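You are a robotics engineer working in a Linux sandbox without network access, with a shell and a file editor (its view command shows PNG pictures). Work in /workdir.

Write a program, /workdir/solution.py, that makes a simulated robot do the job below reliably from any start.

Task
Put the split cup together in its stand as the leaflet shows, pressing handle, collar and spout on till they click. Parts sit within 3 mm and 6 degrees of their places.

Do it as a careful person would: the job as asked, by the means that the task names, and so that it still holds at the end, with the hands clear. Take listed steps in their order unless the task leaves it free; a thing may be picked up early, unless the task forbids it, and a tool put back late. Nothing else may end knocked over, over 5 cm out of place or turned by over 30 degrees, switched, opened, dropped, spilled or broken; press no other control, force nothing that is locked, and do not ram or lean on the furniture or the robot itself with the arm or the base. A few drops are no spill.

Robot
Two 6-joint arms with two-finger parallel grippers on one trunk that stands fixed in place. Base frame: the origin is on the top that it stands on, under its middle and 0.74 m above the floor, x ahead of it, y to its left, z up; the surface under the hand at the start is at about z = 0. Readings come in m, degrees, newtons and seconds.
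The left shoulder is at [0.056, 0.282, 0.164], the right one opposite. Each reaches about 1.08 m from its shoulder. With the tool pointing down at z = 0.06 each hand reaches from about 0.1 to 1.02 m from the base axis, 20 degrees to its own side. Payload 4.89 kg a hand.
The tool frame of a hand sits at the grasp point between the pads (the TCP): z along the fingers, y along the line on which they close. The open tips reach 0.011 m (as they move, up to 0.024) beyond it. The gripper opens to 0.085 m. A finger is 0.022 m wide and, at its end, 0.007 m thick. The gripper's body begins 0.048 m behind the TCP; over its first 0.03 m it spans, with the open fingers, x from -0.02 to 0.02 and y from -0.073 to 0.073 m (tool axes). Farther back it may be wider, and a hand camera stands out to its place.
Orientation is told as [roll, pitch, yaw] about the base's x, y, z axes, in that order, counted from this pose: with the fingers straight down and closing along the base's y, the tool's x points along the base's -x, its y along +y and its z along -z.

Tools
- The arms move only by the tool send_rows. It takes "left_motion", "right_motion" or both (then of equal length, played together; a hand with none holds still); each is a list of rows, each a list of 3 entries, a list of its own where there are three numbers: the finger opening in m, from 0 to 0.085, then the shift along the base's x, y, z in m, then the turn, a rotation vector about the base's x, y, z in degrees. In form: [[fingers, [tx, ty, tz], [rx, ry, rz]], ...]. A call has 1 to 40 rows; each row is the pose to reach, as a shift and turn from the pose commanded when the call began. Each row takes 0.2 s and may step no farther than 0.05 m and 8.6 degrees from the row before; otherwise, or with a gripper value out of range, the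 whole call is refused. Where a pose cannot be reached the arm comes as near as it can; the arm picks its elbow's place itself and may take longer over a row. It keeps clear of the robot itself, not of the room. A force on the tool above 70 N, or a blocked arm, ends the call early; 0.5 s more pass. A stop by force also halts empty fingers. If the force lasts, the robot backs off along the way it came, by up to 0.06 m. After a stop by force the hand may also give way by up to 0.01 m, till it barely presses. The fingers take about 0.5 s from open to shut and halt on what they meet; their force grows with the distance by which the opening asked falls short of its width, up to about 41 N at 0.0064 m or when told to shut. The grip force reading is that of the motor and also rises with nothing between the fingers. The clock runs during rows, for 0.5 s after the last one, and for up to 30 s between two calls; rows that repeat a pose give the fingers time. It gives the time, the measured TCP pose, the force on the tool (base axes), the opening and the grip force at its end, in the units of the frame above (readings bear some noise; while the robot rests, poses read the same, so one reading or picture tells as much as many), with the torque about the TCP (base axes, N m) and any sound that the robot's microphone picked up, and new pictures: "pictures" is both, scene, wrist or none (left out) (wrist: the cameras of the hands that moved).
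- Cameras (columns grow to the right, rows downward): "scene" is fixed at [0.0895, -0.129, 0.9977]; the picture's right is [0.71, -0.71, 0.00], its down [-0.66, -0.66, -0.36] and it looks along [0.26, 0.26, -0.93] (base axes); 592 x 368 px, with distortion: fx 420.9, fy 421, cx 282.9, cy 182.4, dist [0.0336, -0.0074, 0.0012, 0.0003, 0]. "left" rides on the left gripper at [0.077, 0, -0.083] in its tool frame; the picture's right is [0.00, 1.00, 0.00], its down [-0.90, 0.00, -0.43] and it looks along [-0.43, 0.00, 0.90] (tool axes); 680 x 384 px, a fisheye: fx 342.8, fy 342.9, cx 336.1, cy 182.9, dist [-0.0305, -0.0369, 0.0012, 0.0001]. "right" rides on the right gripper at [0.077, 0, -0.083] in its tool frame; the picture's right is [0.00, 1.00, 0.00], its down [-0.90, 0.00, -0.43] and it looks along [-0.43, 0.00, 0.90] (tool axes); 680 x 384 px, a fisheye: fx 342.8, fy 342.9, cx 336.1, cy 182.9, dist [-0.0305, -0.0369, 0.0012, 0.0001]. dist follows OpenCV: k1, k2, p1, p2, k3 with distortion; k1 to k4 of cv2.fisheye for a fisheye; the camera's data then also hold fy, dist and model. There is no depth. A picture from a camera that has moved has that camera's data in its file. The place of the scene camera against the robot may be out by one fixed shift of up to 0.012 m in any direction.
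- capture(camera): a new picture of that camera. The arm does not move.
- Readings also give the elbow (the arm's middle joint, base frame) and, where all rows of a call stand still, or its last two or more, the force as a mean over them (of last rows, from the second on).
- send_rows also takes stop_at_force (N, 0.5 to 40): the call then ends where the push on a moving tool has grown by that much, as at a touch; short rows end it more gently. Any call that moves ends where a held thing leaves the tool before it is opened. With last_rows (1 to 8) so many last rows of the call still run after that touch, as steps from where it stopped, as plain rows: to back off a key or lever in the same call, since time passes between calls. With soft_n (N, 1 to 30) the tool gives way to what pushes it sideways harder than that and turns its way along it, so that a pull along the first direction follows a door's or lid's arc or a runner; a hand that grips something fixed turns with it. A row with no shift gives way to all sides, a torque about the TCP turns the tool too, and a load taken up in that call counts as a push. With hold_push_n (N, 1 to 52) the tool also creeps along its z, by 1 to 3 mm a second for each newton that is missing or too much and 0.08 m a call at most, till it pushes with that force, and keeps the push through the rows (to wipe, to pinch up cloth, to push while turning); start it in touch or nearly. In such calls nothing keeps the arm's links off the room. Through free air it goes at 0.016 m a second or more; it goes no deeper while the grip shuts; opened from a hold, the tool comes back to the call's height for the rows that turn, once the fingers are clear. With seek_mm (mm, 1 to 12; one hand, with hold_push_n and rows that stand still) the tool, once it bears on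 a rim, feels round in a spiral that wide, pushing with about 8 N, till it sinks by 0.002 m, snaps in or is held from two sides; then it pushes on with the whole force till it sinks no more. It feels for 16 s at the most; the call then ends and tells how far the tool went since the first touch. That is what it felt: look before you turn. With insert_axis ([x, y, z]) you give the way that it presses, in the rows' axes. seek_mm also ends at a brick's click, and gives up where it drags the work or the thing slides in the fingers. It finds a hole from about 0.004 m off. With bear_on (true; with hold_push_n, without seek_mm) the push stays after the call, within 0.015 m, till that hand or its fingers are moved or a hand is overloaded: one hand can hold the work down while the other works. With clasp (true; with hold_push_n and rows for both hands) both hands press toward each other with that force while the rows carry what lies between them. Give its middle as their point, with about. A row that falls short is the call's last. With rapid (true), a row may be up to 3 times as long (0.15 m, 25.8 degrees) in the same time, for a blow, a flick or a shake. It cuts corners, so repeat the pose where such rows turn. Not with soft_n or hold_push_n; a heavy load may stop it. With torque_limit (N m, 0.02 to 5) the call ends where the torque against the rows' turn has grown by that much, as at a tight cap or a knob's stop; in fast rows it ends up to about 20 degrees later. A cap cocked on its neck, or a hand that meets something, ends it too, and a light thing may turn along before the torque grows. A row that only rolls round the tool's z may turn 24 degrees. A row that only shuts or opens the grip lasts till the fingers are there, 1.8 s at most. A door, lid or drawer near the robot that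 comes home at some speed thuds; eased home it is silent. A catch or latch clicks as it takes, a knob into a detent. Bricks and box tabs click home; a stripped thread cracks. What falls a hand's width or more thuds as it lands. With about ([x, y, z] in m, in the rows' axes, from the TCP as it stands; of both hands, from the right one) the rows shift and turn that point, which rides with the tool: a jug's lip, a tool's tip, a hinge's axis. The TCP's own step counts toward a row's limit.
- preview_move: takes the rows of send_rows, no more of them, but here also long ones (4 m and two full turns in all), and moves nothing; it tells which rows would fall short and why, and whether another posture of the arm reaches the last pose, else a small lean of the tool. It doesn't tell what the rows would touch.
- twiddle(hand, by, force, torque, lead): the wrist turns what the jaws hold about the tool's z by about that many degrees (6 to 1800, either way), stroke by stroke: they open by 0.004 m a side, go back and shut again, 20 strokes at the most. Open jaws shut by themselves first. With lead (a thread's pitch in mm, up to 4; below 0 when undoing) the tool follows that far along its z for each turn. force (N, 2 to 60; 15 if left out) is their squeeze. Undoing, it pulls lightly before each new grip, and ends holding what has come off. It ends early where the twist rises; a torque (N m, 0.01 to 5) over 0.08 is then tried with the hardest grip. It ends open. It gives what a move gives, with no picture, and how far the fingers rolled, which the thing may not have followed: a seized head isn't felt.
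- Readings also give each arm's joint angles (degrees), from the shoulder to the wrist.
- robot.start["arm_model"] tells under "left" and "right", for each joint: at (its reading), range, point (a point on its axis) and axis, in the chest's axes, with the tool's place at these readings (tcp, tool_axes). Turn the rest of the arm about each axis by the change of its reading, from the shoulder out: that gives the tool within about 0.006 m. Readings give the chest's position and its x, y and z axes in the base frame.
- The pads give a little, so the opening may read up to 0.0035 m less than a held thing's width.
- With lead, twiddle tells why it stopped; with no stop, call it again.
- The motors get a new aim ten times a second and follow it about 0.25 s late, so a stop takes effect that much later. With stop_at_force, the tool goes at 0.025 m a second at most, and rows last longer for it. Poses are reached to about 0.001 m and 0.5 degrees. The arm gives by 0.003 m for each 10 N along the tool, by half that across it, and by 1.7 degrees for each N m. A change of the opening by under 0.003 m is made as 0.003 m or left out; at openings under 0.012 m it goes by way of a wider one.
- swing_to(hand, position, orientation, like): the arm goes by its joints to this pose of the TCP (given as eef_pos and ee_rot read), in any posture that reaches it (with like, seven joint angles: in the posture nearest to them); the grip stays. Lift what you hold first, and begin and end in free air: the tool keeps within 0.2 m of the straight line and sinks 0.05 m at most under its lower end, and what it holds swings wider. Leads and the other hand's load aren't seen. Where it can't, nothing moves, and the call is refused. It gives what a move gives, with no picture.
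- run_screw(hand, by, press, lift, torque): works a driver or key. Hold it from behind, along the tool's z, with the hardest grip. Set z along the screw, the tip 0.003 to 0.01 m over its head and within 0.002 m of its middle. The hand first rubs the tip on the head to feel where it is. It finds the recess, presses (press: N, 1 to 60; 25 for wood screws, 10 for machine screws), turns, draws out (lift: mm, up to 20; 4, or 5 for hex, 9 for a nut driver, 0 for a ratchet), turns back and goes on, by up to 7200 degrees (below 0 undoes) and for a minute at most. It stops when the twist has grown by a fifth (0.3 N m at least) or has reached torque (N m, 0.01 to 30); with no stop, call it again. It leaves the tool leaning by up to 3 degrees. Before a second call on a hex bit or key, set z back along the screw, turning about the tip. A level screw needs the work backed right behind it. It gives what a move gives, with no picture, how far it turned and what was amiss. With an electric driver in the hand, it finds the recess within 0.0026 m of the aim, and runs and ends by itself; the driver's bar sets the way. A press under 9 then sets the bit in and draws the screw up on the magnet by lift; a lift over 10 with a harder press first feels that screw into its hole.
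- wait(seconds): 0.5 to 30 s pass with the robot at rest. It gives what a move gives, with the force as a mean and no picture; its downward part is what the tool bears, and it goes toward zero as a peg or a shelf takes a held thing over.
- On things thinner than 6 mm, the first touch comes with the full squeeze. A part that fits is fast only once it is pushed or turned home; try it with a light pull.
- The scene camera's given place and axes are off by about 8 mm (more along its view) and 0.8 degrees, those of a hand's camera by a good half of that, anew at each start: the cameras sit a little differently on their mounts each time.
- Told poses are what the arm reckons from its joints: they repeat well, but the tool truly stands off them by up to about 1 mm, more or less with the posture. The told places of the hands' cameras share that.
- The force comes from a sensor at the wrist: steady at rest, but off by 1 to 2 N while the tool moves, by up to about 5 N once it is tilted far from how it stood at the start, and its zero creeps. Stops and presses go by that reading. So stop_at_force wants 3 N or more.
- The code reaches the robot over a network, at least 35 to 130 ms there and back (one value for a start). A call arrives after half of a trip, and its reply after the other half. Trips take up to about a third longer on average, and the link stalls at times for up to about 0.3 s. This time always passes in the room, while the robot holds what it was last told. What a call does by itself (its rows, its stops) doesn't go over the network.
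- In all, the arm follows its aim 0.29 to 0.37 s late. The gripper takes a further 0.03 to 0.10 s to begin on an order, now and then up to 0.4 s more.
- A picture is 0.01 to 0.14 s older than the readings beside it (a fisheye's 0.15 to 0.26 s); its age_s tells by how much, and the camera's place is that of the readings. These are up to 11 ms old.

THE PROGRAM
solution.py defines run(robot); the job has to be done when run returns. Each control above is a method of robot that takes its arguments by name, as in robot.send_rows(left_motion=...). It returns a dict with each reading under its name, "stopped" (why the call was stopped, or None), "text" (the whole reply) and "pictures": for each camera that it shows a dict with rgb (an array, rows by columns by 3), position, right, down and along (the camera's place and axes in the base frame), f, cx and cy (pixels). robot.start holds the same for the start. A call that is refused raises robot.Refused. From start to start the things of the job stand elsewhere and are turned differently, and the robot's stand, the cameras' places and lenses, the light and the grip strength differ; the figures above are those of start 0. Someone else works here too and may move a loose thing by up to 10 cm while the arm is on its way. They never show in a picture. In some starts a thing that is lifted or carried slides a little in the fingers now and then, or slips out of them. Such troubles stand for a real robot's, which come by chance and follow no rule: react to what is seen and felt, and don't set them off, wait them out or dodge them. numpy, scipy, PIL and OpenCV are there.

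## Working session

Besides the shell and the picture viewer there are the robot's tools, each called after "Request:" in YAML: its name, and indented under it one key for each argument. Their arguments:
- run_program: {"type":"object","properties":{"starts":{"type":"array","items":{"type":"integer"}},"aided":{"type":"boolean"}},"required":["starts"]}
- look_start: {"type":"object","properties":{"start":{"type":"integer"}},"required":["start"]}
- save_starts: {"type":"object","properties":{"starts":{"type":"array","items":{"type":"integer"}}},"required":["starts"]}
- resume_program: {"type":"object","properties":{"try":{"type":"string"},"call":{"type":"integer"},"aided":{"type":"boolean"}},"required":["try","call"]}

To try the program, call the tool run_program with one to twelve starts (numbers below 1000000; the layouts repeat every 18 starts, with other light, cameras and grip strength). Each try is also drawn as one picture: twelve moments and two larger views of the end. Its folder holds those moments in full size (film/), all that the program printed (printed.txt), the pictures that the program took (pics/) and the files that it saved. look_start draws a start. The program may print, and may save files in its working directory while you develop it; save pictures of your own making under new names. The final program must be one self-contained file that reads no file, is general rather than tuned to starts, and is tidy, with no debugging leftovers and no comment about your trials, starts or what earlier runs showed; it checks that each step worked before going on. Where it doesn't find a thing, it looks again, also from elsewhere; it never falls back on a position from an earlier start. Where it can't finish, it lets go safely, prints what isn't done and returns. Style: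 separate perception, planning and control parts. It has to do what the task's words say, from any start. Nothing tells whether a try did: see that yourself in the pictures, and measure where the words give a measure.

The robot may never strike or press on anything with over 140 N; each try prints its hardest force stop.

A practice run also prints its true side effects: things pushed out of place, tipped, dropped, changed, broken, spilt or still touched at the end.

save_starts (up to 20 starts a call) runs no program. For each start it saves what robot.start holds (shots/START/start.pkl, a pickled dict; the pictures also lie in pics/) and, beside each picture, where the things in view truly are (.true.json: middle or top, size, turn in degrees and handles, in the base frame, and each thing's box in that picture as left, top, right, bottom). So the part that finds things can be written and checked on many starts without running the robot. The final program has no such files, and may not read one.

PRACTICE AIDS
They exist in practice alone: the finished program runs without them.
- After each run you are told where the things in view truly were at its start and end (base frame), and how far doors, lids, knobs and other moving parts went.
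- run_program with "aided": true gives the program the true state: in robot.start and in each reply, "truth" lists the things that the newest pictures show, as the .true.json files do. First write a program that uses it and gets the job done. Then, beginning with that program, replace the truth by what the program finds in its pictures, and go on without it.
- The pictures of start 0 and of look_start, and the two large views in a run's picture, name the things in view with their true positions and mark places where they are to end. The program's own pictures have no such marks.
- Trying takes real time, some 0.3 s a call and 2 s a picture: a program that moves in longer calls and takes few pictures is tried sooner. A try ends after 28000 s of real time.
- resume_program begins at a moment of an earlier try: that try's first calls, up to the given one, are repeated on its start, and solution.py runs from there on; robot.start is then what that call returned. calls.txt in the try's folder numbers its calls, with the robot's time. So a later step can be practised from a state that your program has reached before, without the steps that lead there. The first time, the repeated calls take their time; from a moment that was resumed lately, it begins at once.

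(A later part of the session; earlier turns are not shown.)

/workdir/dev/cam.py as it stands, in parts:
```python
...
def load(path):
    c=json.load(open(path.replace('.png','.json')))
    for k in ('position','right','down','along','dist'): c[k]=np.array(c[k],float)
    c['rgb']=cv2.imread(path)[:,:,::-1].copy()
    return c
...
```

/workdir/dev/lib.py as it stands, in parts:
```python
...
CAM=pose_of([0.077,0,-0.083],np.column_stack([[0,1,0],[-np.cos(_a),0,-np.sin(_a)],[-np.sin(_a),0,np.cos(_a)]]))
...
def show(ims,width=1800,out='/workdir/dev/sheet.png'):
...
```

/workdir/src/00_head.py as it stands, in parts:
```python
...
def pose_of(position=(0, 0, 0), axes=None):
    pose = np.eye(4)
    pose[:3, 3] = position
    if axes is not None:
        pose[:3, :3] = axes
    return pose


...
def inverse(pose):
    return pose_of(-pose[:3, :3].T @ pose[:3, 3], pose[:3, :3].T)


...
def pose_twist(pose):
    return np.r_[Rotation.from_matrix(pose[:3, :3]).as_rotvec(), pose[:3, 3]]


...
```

```bash
cd /workdir; ls runs/005_start19; cat > dev/d3.py <<'E'
exec(open('/workdir/dev/lib.py').read())
ims=[]
for d in sorted(glob.glob('runs/005_*')):
    log=dict(pickle.load(open(d+'/log.pkl','rb')))
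    im=log['over1']['pictures']['left']['rgb'][:,:,::-1]
    ims.append(cv2.resize(im,None,fx=0.85,fy=0.85,interpolation=cv2.INTER_AREA))
    out=[]
    for k,r in log.items():
        for s,p in r['pictures'].items():
            if s=='scene': continue
            T=pose_of(r[s+'_eef_pos'],Rotation.from_euler('xyz',r[s+'_ee_rot'],degrees=True).as_matrix()@np.diag([-1,1,-1]))
            u,_,vt=np.linalg.svd(np.column_stack([p[k] for k in('right','down','along')]))
            C=inverse(T)@pose_of(p['position'],u@vt); t=pose_twist(inverse(CAM)@C); out.append(np.r_[t[:3]/DEG,t[3:]/MM])
    out=np.array(out); print(d,out.mean(0).round(2),out.std(0).round(2),p['f'],p['dist'],p['rgb'].shape)
show(ims)
E
python3 dev/d3.py
```

```text
calls.txt
film
film.png
log.pkl
pics
printed.txt
solution.py
runs/005_start19 [0.07 0.06 0.09 0.86 0.55 0.16] [0.02 0.03 0.03 0.26 0.22 0.19] 342.8 [-0.0305 -0.0369  0.0012  0.0001] (384, 680, 3)
runs/005_start20 [ 0.05 -0.01 -0.    0.92  0.07  0.06] [0.02 0.02 0.02 0.25 0.22 0.16] 342.8 [-0.0305 -0.0369  0.0012  0.0001] (384, 680, 3)
runs/005_start21 [-0.01 -0.    0.14  0.91 -0.31  0.08] [0.02 0.06 0.03 0.26 0.14 0.14] 342.8 [-0.0305 -0.0369  0.0012  0.0001] (384, 680, 3)
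runs/005_start22 [-0.01  0.06  0.04 -0.18  1.09  0.05] [0.02 0.03 0.03 0.21 0.34 0.32] 342.8 [-0.0305 -0.0369  0.0012  0.0001] (384, 680, 3)
runs/005_start24 [-0.07 -0.03 -0.08  0.58 -0.76  0.22] [0.02 0.03 0.02 0.24 0.17 0.37] 342.8 [-0.0305 -0.0369  0.0012  0.0001] (384, 680, 3)
runs/005_start25 [ 0.04 -0.04  0.    0.34 -0.74  0.1 ] [0.02 0.04 0.04 0.17 0.91 0.23] 342.8 [-0.0305 -0.0369  0.0012  0.0001] (384, 680, 3)
runs/005_start26 [-0.1  -0.    0.09 -0.39 -0.9  -0.04] [0.04 0.04 0.03 0.13 0.37 0.35] 342.8 [-0.0305 -0.0369  0.0012  0.0001] (384, 680, 3)
runs/005_start28 [ 0.02 -0.05 -0.08  0.07 -0.97 -0.02] [0.02 0.05 0.03 0.16 0.37 0.37] 342.8 [-0.0305 -0.0369  0.0012  0.0001] (384, 680, 3)
runs/005_start29 [ 0.01 -0.06  0.03  0.11 -0.9   0.01] [0.03 0.02 0.02 0.23 0.25 0.3 ] 342.8 [-0.0305 -0.0369  0.0012  0.0001] (384, 680, 3)
runs/005_start31 [-0.    0.02  0.02  0.73  1.03  0.2 ] [0.02 0.03 0.02 0.21 0.46 0.19] 342.8 [-0.0305 -0.0369  0.0012  0.0001] (384, 680, 3)
runs/005_start33 [-0.02  0.07  0.01  1.02  0.6   0.08] [0.03 0.02 0.03 0.3  0.55 0.27] 342.8 [-0.0305 -0.0369  0.0012  0.0001] (384, 680, 3)
runs/005_start35 [0.05 0.07 0.09 0.69 0.69 0.09] [0.02 0.03 0.04 0.2  0.2  0.14] 342.8 [-0.0305 -0.0369  0.0012  0.0001] (384, 680, 3)
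```

View /workdir/dev/sheet.png

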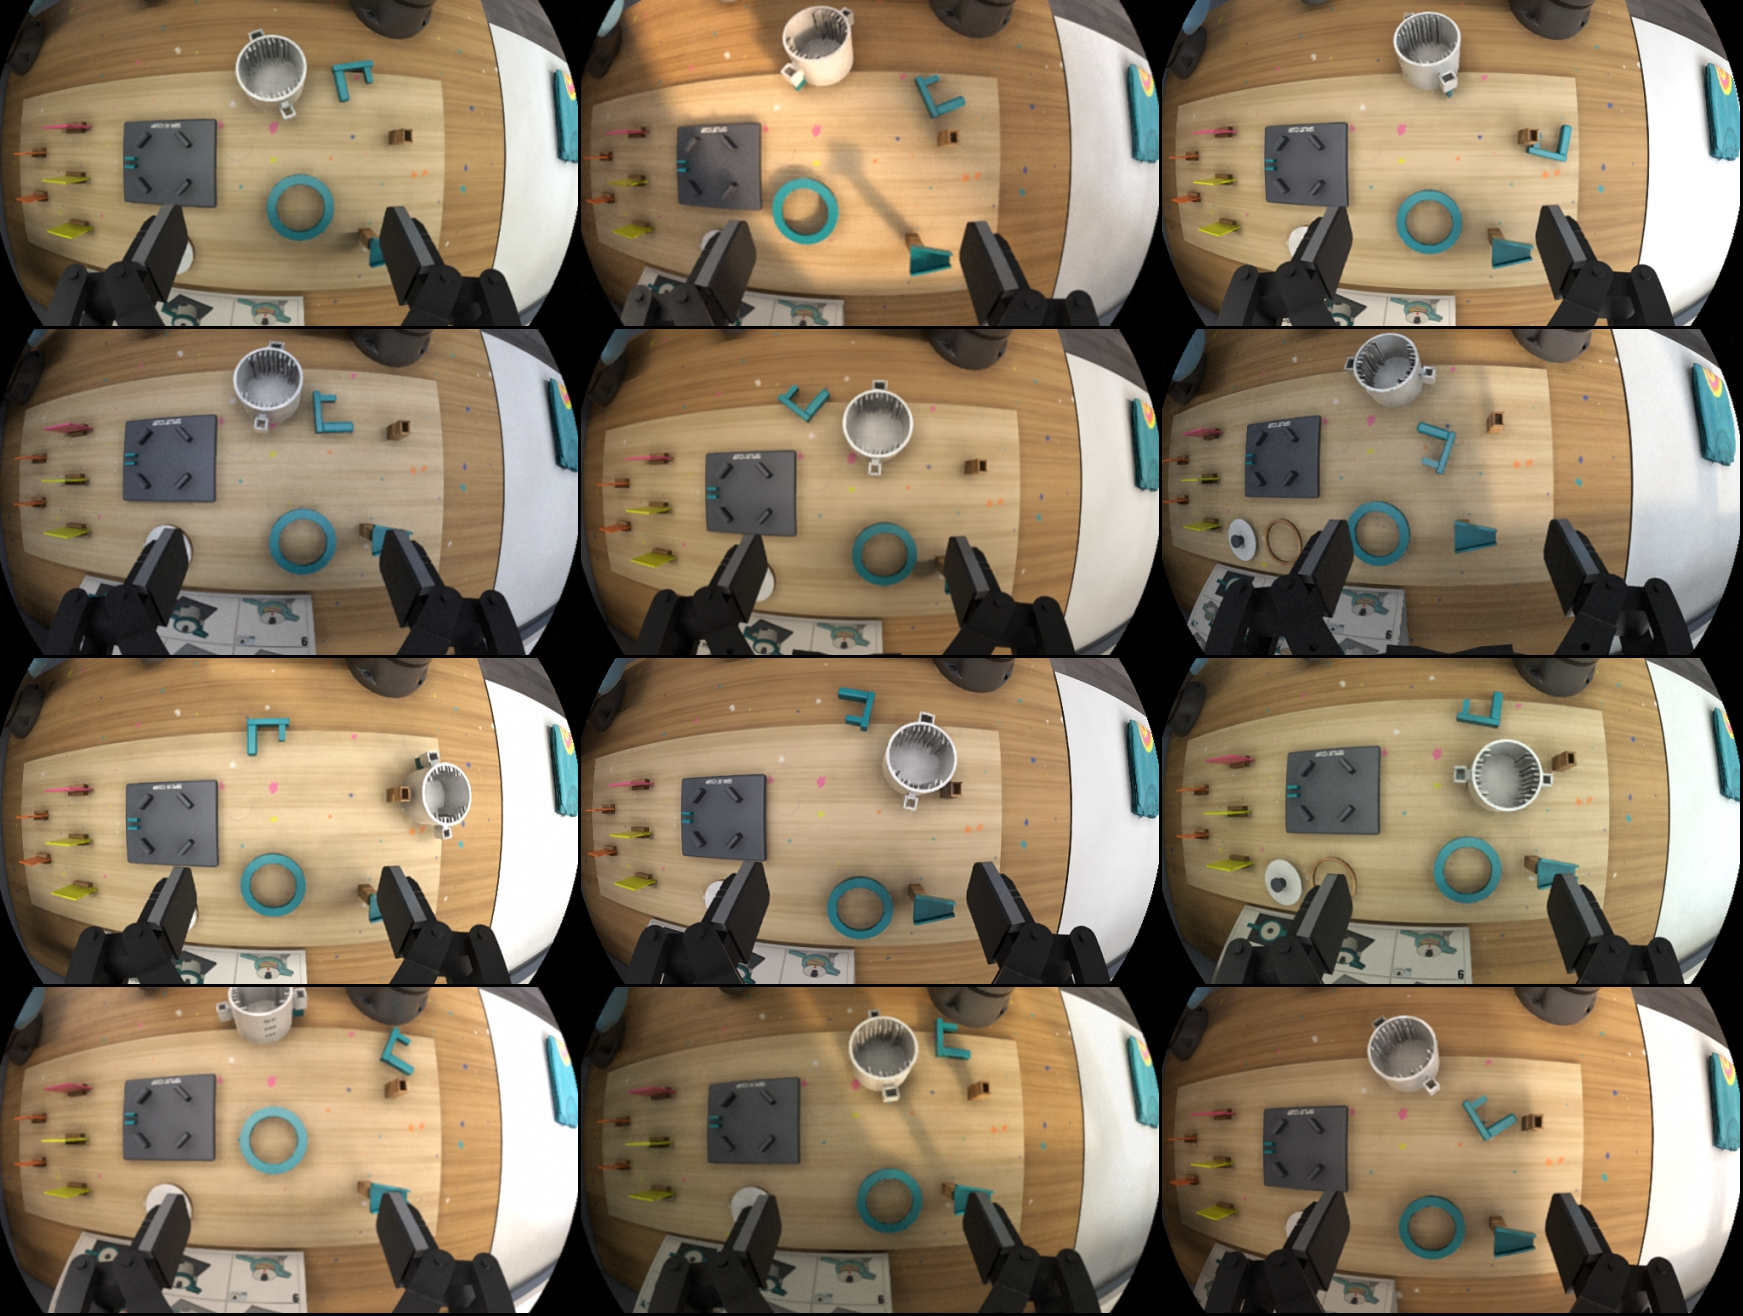

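```bash
cd /workdir; cat > dev/d4.py <<'E'
exec(open('/workdir/dev/lib.py').read())
for d in sorted(glob.glob('runs/005_*'))[:6:2]+['runs/005_start25']:
    log=dict(pickle.load(open(d+'/log.pkl','rb')))
    for k,r in log.items():
        for s,p in r['pictures'].items():
            if s!='left': continue
            T=pose_of(r[s+'_eef_pos'],Rotation.from_euler('xyz',r[s+'_ee_rot'],degrees=True).as_matrix()@np.diag([-1,1,-1]))
            u,_,vt=np.linalg.svd(np.column_stack([p[k] for k in('right','down','along')]))
            C=pose_of(p['position'],u@vt); N=T@CAM
            print(d[-7:],k.ljust(7),s,((C[:3,3]-N[:3,3])/MM).round(2),(Rotation.from_matrix(C[:3,:3]@N[:3,:3].T).as_rotvec()/DEG).round(2),r[s+'_eef_pos'],r[s+'_ee_rot'],p['age_s'])
print(log['cup']['text'])
E
python3 dev/d4.py
```

```text
start19 start   left [ 0.7   0.96 -0.1 ] [ 0.07  0.07 -0.09] [0.5713, 0.2568, 0.3003] [-0.1, 0.0, 0.0] 0.206
start19 over1   left [ 0.74  1.06 -0.05] [ 0.12  0.1  -0.11] [0.3638, 0.2401, 0.322] [-0.1, 25.3, 0.0] 0.185
start19 cup     left [ 0.74  0.84 -0.31] [ 0.08  0.04 -0.04] [0.2946, 0.222, 0.1873] [-0.1, 40.4, -0.2] 0.195
start19 handle  left [0.64 1.09 0.02] [ 0.05  0.02 -0.09] [0.317, 0.3083, 0.1595] [-0.3, 50.6, -20.3] 0.205
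start19 stand   left [ 0.66  1.16 -0.  ] [ 0.06  0.08 -0.08] [0.3764, 0.0598, 0.1552] [-0.1, 25.4, 0.0] 0.184
start19 lid     left [ 0.82  0.9  -0.15] [ 0.1   0.09 -0.1 ] [0.4664, 0.0603, 0.1398] [-0.2, 10.6, -0.1] 0.194
start21 start   left [-0.4  1.2 -0.1] [ 0.01 -0.05 -0.12] [0.5372, 0.1625, 0.2845] [0.0, 0.0, 0.0] 0.225
start21 over1   left [-0.33  1.27  0.04] [-0.   -0.   -0.18] [0.3634, 0.2399, 0.3223] [-0.2, 25.5, 0.1] 0.23
start21 cup     left [-0.26  0.91 -0.2 ] [ 0.03 -0.01 -0.22] [0.2544, 0.2149, 0.1838] [0.2, 40.3, 0.2] 0.225
start21 handle  left [-0.2   0.83  0.02] [ 0.06 -0.01 -0.18] [0.4032, 0.3597, 0.159] [0.1, 50.6, -19.9] 0.24
start21 stand   left [-0.34  1.14 -0.  ] [-0.02  0.   -0.11] [0.3768, 0.0098, 0.155] [0.1, 25.4, 0.0] 0.242
start21 lid     left [-0.52  1.1  -0.14] [-0.02 -0.03 -0.14] [0.4664, 0.0103, 0.1401] [0.2, 10.5, 0.1] 0.239
start24 start   left [-0.6  0.8 -0.2] [-0.07 -0.06  0.07] [0.6367, 0.3252, 0.3245] [0.0, 0.0, 0.0] 0.204
start24 over1   left [-0.94  0.9  -0.2 ] [-0.03 -0.09  0.05] [0.364, 0.2398, 0.322] [0.0, 25.4, 0.0] 0.191
start24 cup     left [-1.06  0.75 -0.51] [-0.02 -0.07  0.09] [0.3251, 0.259, 0.1871] [-0.1, 40.4, -0.1] 0.203
start24 handle  left [-0.83  0.86 -0.51] [-0.04 -0.09  0.11] [0.292, 0.1134, 0.1595] [-0.2, 50.5, -20.3] 0.201
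start24 stand   left [-0.93  0.71 -0.36] [-0.06 -0.06  0.07] [0.3772, 0.0602, 0.1549] [-0.3, 25.5, -0.1] 0.18
start24 lid     left [-0.95  0.74 -0.24] [-0.05 -0.05  0.04] [0.4668, 0.0605, 0.1402] [0.1, 10.4, -0.1] 0.202
start25 start   left [-1.1   0.43 -0.7 ] [-0.09  0.04 -0.02] [0.5556, 0.0805, 0.2505] [0.0, 0.0, 0.1] 0.179
start25 over1   left [-1.45  0.38 -0.2 ] [-0.06  0.08  0.03] [0.3638, 0.2393, 0.3222] [-0.1, 25.4, -0.3] 0.183
start25 cup     left [-1.15  0.34  0.47] [-0.04  0.    0.01] [0.2498, 0.1587, 0.187] [-0.3, 40.6, -0.3] 0.198
start25 handle  left [-1.06  1.14  0.96] [-0.    0.04 -0.1 ] [0.383, 0.1793, 0.1593] [-0.2, 50.4, -20.1] 0.17
start25 stand   left [-1.3   0.44  0.06] [-0.06  0.02 -0.02] [0.3268, -0.0401, 0.1554] [0.1, 25.8, 0.0] 0.184
start25 lid     left [-1.18  0.28 -0.75] [-0.1   0.04  0.01] [0.4167, -0.0406, 0.14] [0.2, 10.6, -0.1] 0.189
time_s: 4.7
left_eef_pos: [0.2498, 0.1587, 0.187]
left_ee_rot: [-0.3, 40.6, -0.3]
left_ft_force: [1.3, 0.0, 1.4]
left_mean force: [1.21, -0.78, 0.83]
left_ft_torque: [0.19, 0.1, 0.03]
left_finger_gap: 0.0851
left_grasp_force: 0.0
left_joint angles: [18.9, -3.4, 0.0, 116.6, 74.2, 77.7, 14.4]
left_elbow: [0.0339, 0.421, 0.5879]
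right_eef_pos: [0.5524, -0.3566, 0.3193]
right_ee_rot: [0.0, 0.0, 0.0]
right_ft_force: [0.3, -0.1, -0.3]
right_mean force: [0.09, -0.02, 0.01]
right_ft_torque: [0.01, 0.05, 0.01]
right_finger_gap: 0.0851
right_grasp_force: 0.2
right_joint angles: [-8.3, -1.7, 0.0, 95.8, 94.0, 90.0, -8.4]
right_elbow: [0.0481, -0.4112, 0.5889]
left joints allow a turn about the tool's z of: [190.0, -160.0]
chest position: [0.0, 0.0, 0.1639]
chest axes: [[1.0, 0.0, 0.0], [0.0, 1.0, 0.0], [0.0, 0.0, 1.0]]
```

```bash
cd /workdir; ls . src dev runs; cat src/00_head.py; cat src/10_shapes.py
```

```text
.:
dev
pics
runs
shots
solution.py
src
start0

dev:
ba.py
base.py
cam.py
d1.py
d2.py
d3.py
d4.py
leaf0.png
leaf1.png
leaf2.png
leaf3.png
lib.py
meas.py
mont.py
mount_left.npy
s0.png
s1.png
sheet.png
sheet.py

runs:
002_start0
003_start0
004_start0
005_start19
005_start20
005_start21
005_start22
005_start24
005_start25
005_start26
005_start28
005_start29
005_start31
005_start33
005_start35

src:
00_head.py
10_shapes.py
20_vision.py
import itertools
from dataclasses import dataclass, field

import cv2
import numpy as np
from scipy.spatial import ConvexHull
from scipy.spatial.transform import Rotation

MM = 1e-3
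DEG = np.pi / 180
X, Y, Z = np.eye(3)


# ======================================================================================
# Geometry: poses are 4 x 4 matrices, lengths are in m and angles in degrees
# ======================================================================================

def unit(v):
    v = np.asarray(v, float)
    return v / np.maximum(np.linalg.norm(v, axis=-1, keepdims=True), 1e-12)


def pose_of(position=(0, 0, 0), axes=None):
    pose = np.eye(4)
    pose[:3, 3] = position
    if axes is not None:
        pose[:3, :3] = axes
    return pose


def shift(x=0.0, y=0.0, z=0.0):
    return pose_of((x, y, z))


def turn(axis, angle):
    return pose_of(axes=Rotation.from_rotvec(unit(axis) * angle * DEG).as_matrix())


def inverse(pose):
    return pose_of(-pose[:3, :3].T @ pose[:3, 3], pose[:3, :3].T)


def carry(pose, points):
    return np.asarray(points, float) @ pose[:3, :3].T + pose[:3, 3]


def moved(pose, by):
    """The pose shifted in base axes."""
    return pose_of(by) @ pose


def twist_pose(twist):
    return pose_of(twist[3:], Rotation.from_rotvec(twist[:3]).as_matrix())


def pose_twist(pose):
    return np.r_[Rotation.from_matrix(pose[:3, :3]).as_rotvec(), pose[:3, 3]]


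def apart(a, b):
    """Distance and angle between two poses."""
    twist = pose_twist(inverse(a) @ b)
    return np.linalg.norm(twist[3:]), np.linalg.norm(twist[:3]) / DEG


def angle_between(a, b):
    return np.arccos(np.clip(unit(a) @ unit(b), -1, 1)) / DEG


def heading(v):
    return np.arctan2(v[1], v[0]) / DEG


def wrap(angle):
    return (angle + 180) % 360 - 180


def between(a, b, part):
    """The pose that lies this part of the way from a to b."""
    spin = Rotation.from_matrix(b[:3, :3] @ a[:3, :3].T).as_rotvec()
    return pose_of(a[:3, 3] + part * (b[:3, 3] - a[:3, 3]),
                   Rotation.from_rotvec(spin * part).as_matrix() @ a[:3, :3])


def box(x0, x1, y0, y1, z0, z1):
    """Corners of a box given in mm."""
    return np.array(list(itertools.product((x0, x1), (y0, y1), (z0, z1)))) * MM


def rounded_box(x0, x1, y0, y1, z0, z1, radius):
    core = box(x0 + radius, x1 - radius, y0 + radius, y1 - radius, z0 + radius, z1 - radius)
    sides = np.sign(core - core.mean(0))
    arc = [np.roll([np.cos(a), np.sin(a), 0], k) for k in range(3) for a in np.arange(3) * np.pi / 6]
    return (core[:, None] + sides[:, None] * np.array(arc) * radius * MM).reshape(-1, 3)


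def drum(radius, z0, z1, sides=48):
    """Corners of an upright cylinder given in mm."""
    a = np.arange(sides) * 2 * np.pi / sides
    radius = radius * 2 / (1 + np.cos(np.pi / sides))
    return np.array([[radius * np.cos(t), radius * np.sin(t), z] for z in (z0, z1) for t in a]) * MM


class Hull:
    """A convex solid, with points sampled along its edges."""

    def __init__(self, corners, spacing=2.5 * MM):
        self.corners = corners
        planes = ConvexHull(corners).equations
        on = np.abs(corners @ planes[:, :3].T + planes[:, 3]) < 1e-7
        on, first = np.unique(on, axis=1, return_index=True)
        self.normals, self.offsets = planes[first, :3], planes[first, 3]
        points, tangents, faces = [], [], []
        for i, j in np.argwhere(np.triu(on.astype(int) @ on.T >= 2, 1)):
            span = corners[j] - corners[i]
            count = int(np.linalg.norm(span) / spacing + 0.27)
            for k in range(count):
                points.append(corners[i] + span * (k + 1) / (count + 1))
                tangents.append(unit(span))
                faces.append(self.normals[on[i] & on[j]][:2])
        self.points = np.reshape(points, (-1, 3))
        self.tangents = np.reshape(tangents, (-1, 3))
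        self.faces = np.reshape(faces, (-1, 2, 3))
        self.sharp = np.sum(self.faces[:, 0] * self.faces[:, 1], 1) < 0.8

    def span(self, eye, rays):
        """Where rays enter and leave the solid, and through which faces."""
        slope = rays @ self.normals.T
        slope[np.abs(slope) < 1e-9] = 1e-9
        t = -(self.normals @ eye + self.offsets) / slope
        enter, leave = np.where(slope < 0, t, -np.inf), np.where(slope > 0, t, np.inf)
        return enter.max(1), leave.min(1), self.normals[enter.argmax(1)], self.normals[leave.argmin(1)]

    def distance(self, points):
        """A lower bound on how far points lie outside; below zero inside."""
        return (points @ self.normals.T + self.offsets).max(1)


class Solid:
    """A convex solid of one colour, less a convex hollow. Only traced solids are fitted to pictures."""

    def __init__(self, corners, colour, hollow=None, traced=True):
        self.hull, self.colour, self.traced = Hull(corners), colour, traced
        self.hollow = None if hollow is None else Hull(hollow)
        self.middle = corners.mean(0)
        self.reach = np.linalg.norm(corners - self.middle, axis=1).max()

    def cast(self, eye, rays):
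        """Depth and surface normal where rays first meet the solid."""
        depth, normal = np.full(len(rays), np.inf), np.zeros((len(rays), 3))
        near = np.linalg.norm(np.cross(rays, self.middle - eye), axis=1) < self.reach
        if near.any():
            t0, t1, face, _ = self.hull.span(eye, rays[near])
            if self.hollow is not None:
                h0, h1, _, wall = self.hollow.span(eye, rays[near])
                inside = (h0 < t0 + 1e-6) & (h1 > t0)
                t0 = np.where(inside, h1, t0)
                face[inside] = -wall[inside]
            depth[near] = np.where((t0 < t1 - 1e-6) & (t0 > 0), t0, np.inf)
            normal[near] = face
        return depth, normal


class Shape:
    """A rigid part made of solids."""

    def __init__(self, *solids):
        self.solids = solids
        self.corners = np.vstack([s.hull.corners for s in solids])
        hulls = [h for s in solids if s.traced for h in (s.hull, s.hollow) if h is not None]
        self.points, self.tangents, self.faces, self.sharp = (
            np.concatenate([getattr(h, key) for h in hulls]) if hulls else None
            for key in ("points", "tangents", "faces", "sharp"))

    def edges_from(self, eye):
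        """Indices of the edge points that can show as a crease or an outline from there."""
        facing = np.einsum("nfk,nk->nf", self.faces, self.points - eye) < 0
        return np.flatnonzero(self.sharp | (facing[:, 0] != facing[:, 1]))


# ======================================================================================
# The kit and the gripper. Each part's frame has z up as it is when assembled; the x of
# stand and cup points to the handle. Numbers are in mm.
# ======================================================================================

def spun(corners, angle):
    return carry(turn(Z, angle), corners)


def trough(back, tip, floor, top):
    """The spout's tapered, rising channel, by its half widths and its heights at the back."""
    return np.array([[x, side * half, z + rise] for x, half, rise in ((14, back, 0), (-34, tip, 5))
                     for side in (-1, 1) for z in (floor, top)]) * MM


def ribs():
    return [Solid(spun(box(inner, np.sqrt(41.5 ** 2 - y ** 2), y - 1, y + 1, 3, 77), angle), "white", traced=False)
            for groove, inner in ((0, 33.5), (13, 30.5), (-13, 30.5), (26, 22), (-26, 22))
            for y in (groove - 3.1, groove + 3.1) for angle in (0, 180)]


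def divider(length, colour):
    return Shape(Solid(box(-length / 2, length / 2, -1.5, 1.5, 0, 75), colour))


SHAPES = {
    "stand": Shape(
        Solid(rounded_box(-80, 80, -65, 65, -10, 0, 4), "grey"),
        *[Solid(spun(box(45, 51, -14, 14, 0, 24), a), "grey", traced=False) for a in (45, 135, 225, 315)],
        *[Solid(box(48, 67, y - 2, y + 2, 0, 16), "teal") for y in (-6.2, 6.2)]),
    "cup": Shape(
        Solid(drum(43.2, 0, 80), "white", drum(40, 3, 80)),
        Solid(box(48, 64, -10, 10, 32, 58), "white", box(50.5, 61.5, -7.5, 7.5, 34, 58)),
        Solid(box(-64, -48, -8, 8, 32, 58), "white", box(-61.5, -50.5, -5.5, 5.5, 34, 58)),
        *[Solid(spun(box(42, 48, -4, 4, 32, 58), a), "white", traced=False) for a in (0, 180)],
        Solid(box(43, 63, -3, 3, 4, 32), "teal"),
        *ribs()),
    "long divider": divider(78, "pink"),
    "medium divider": divider(73, "lime"),
    "short divider": divider(56, "orange"),
    "handle": Shape(
        Solid(rounded_box(-11, 52, -9, 9, 24, 34, 2), "teal"),
        Solid(rounded_box(37, 52, -9, 9, -22, 25, 3.5), "teal"),
        Solid(box(-5, 5, -7, 7, 0, 24), "teal")),
    "collar": Shape(
        Solid(drum(48, 10, 16), "teal", drum(35, 10, 16)),
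        Solid(drum(47.5, 0, 10), "teal", drum(44, 0, 10))),
    "spout": Shape(
        Solid(trough(18.5, 9.3, 52, 65), "teal", trough(16, 6.8, 55, 65)),
        Solid(box(-7, 7, -7.5, 7.5, 24, 54), "teal"),
        Solid(box(-5, 5, -5, 5, 0, 24), "teal")),
    "lid": Shape(
        Solid(drum(39, 6, 9), "white"),
        Solid(drum(34, 0, 6), "white", traced=False),
        Solid(drum(7.5, 9, 25, 20), "grey"),
        Solid(drum(10, 25, 32, 24), "grey")),
}


def fingertip(gap):
    """How far the tips reach beyond the TCP at this opening."""
    return np.sqrt(0.0575 ** 2 - (gap / 2 - 0.0057) ** 2) - 0.033


def gripper_shape(gap):
    """The gripper in its tool frame."""
    h, tip = gap / 2 / MM, fingertip(gap) / MM
    swing = np.arctan2(37, 44) - np.arcsin((h - 5.7) / 57.5) - 0.12
    crank = (30.6 + 31.7 * np.cos(swing), -83.5 + 31.7 * np.sin(swing))
    outlines = (
        (11, [(h, tip), (h + 7.5, tip), (h + 7.5, tip - 38), (h, tip - 38)]),
        (13.5, [(h + 7, tip - 19), (h + 11, tip - 19), (h + 31, tip - 49), (h + 28, tip - 57), (h + 2, tip - 49),
                (h + 2, tip - 39)]),
        (19.5, [(h + 2, tip - 43), (h + 8, tip - 38.5), (h + 13, tip - 45), (19, -80), (7, -78)]),
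        (9, [(h + 19, tip - 52), (h + 31, tip - 48), (crank[0] + 7, crank[1] + 2), (crank[0] + 3, crank[1] - 7),
             (30, -90), (crank[0] - 6, crank[1])]))
    solids = [Solid(np.array([[x, side * y, z] for x in (-half, half) for y, z in outline]) * MM, "black", traced=False)
              for half, outline in outlines for side in (-1, 1)]
    solids.append(Solid(box(-30, 30, -40, 40, -90, -64), "black", traced=False))
    solids.append(Solid(drum(42, -200, -85, 12), "black", traced=False))
    return Shape(*solids)
```

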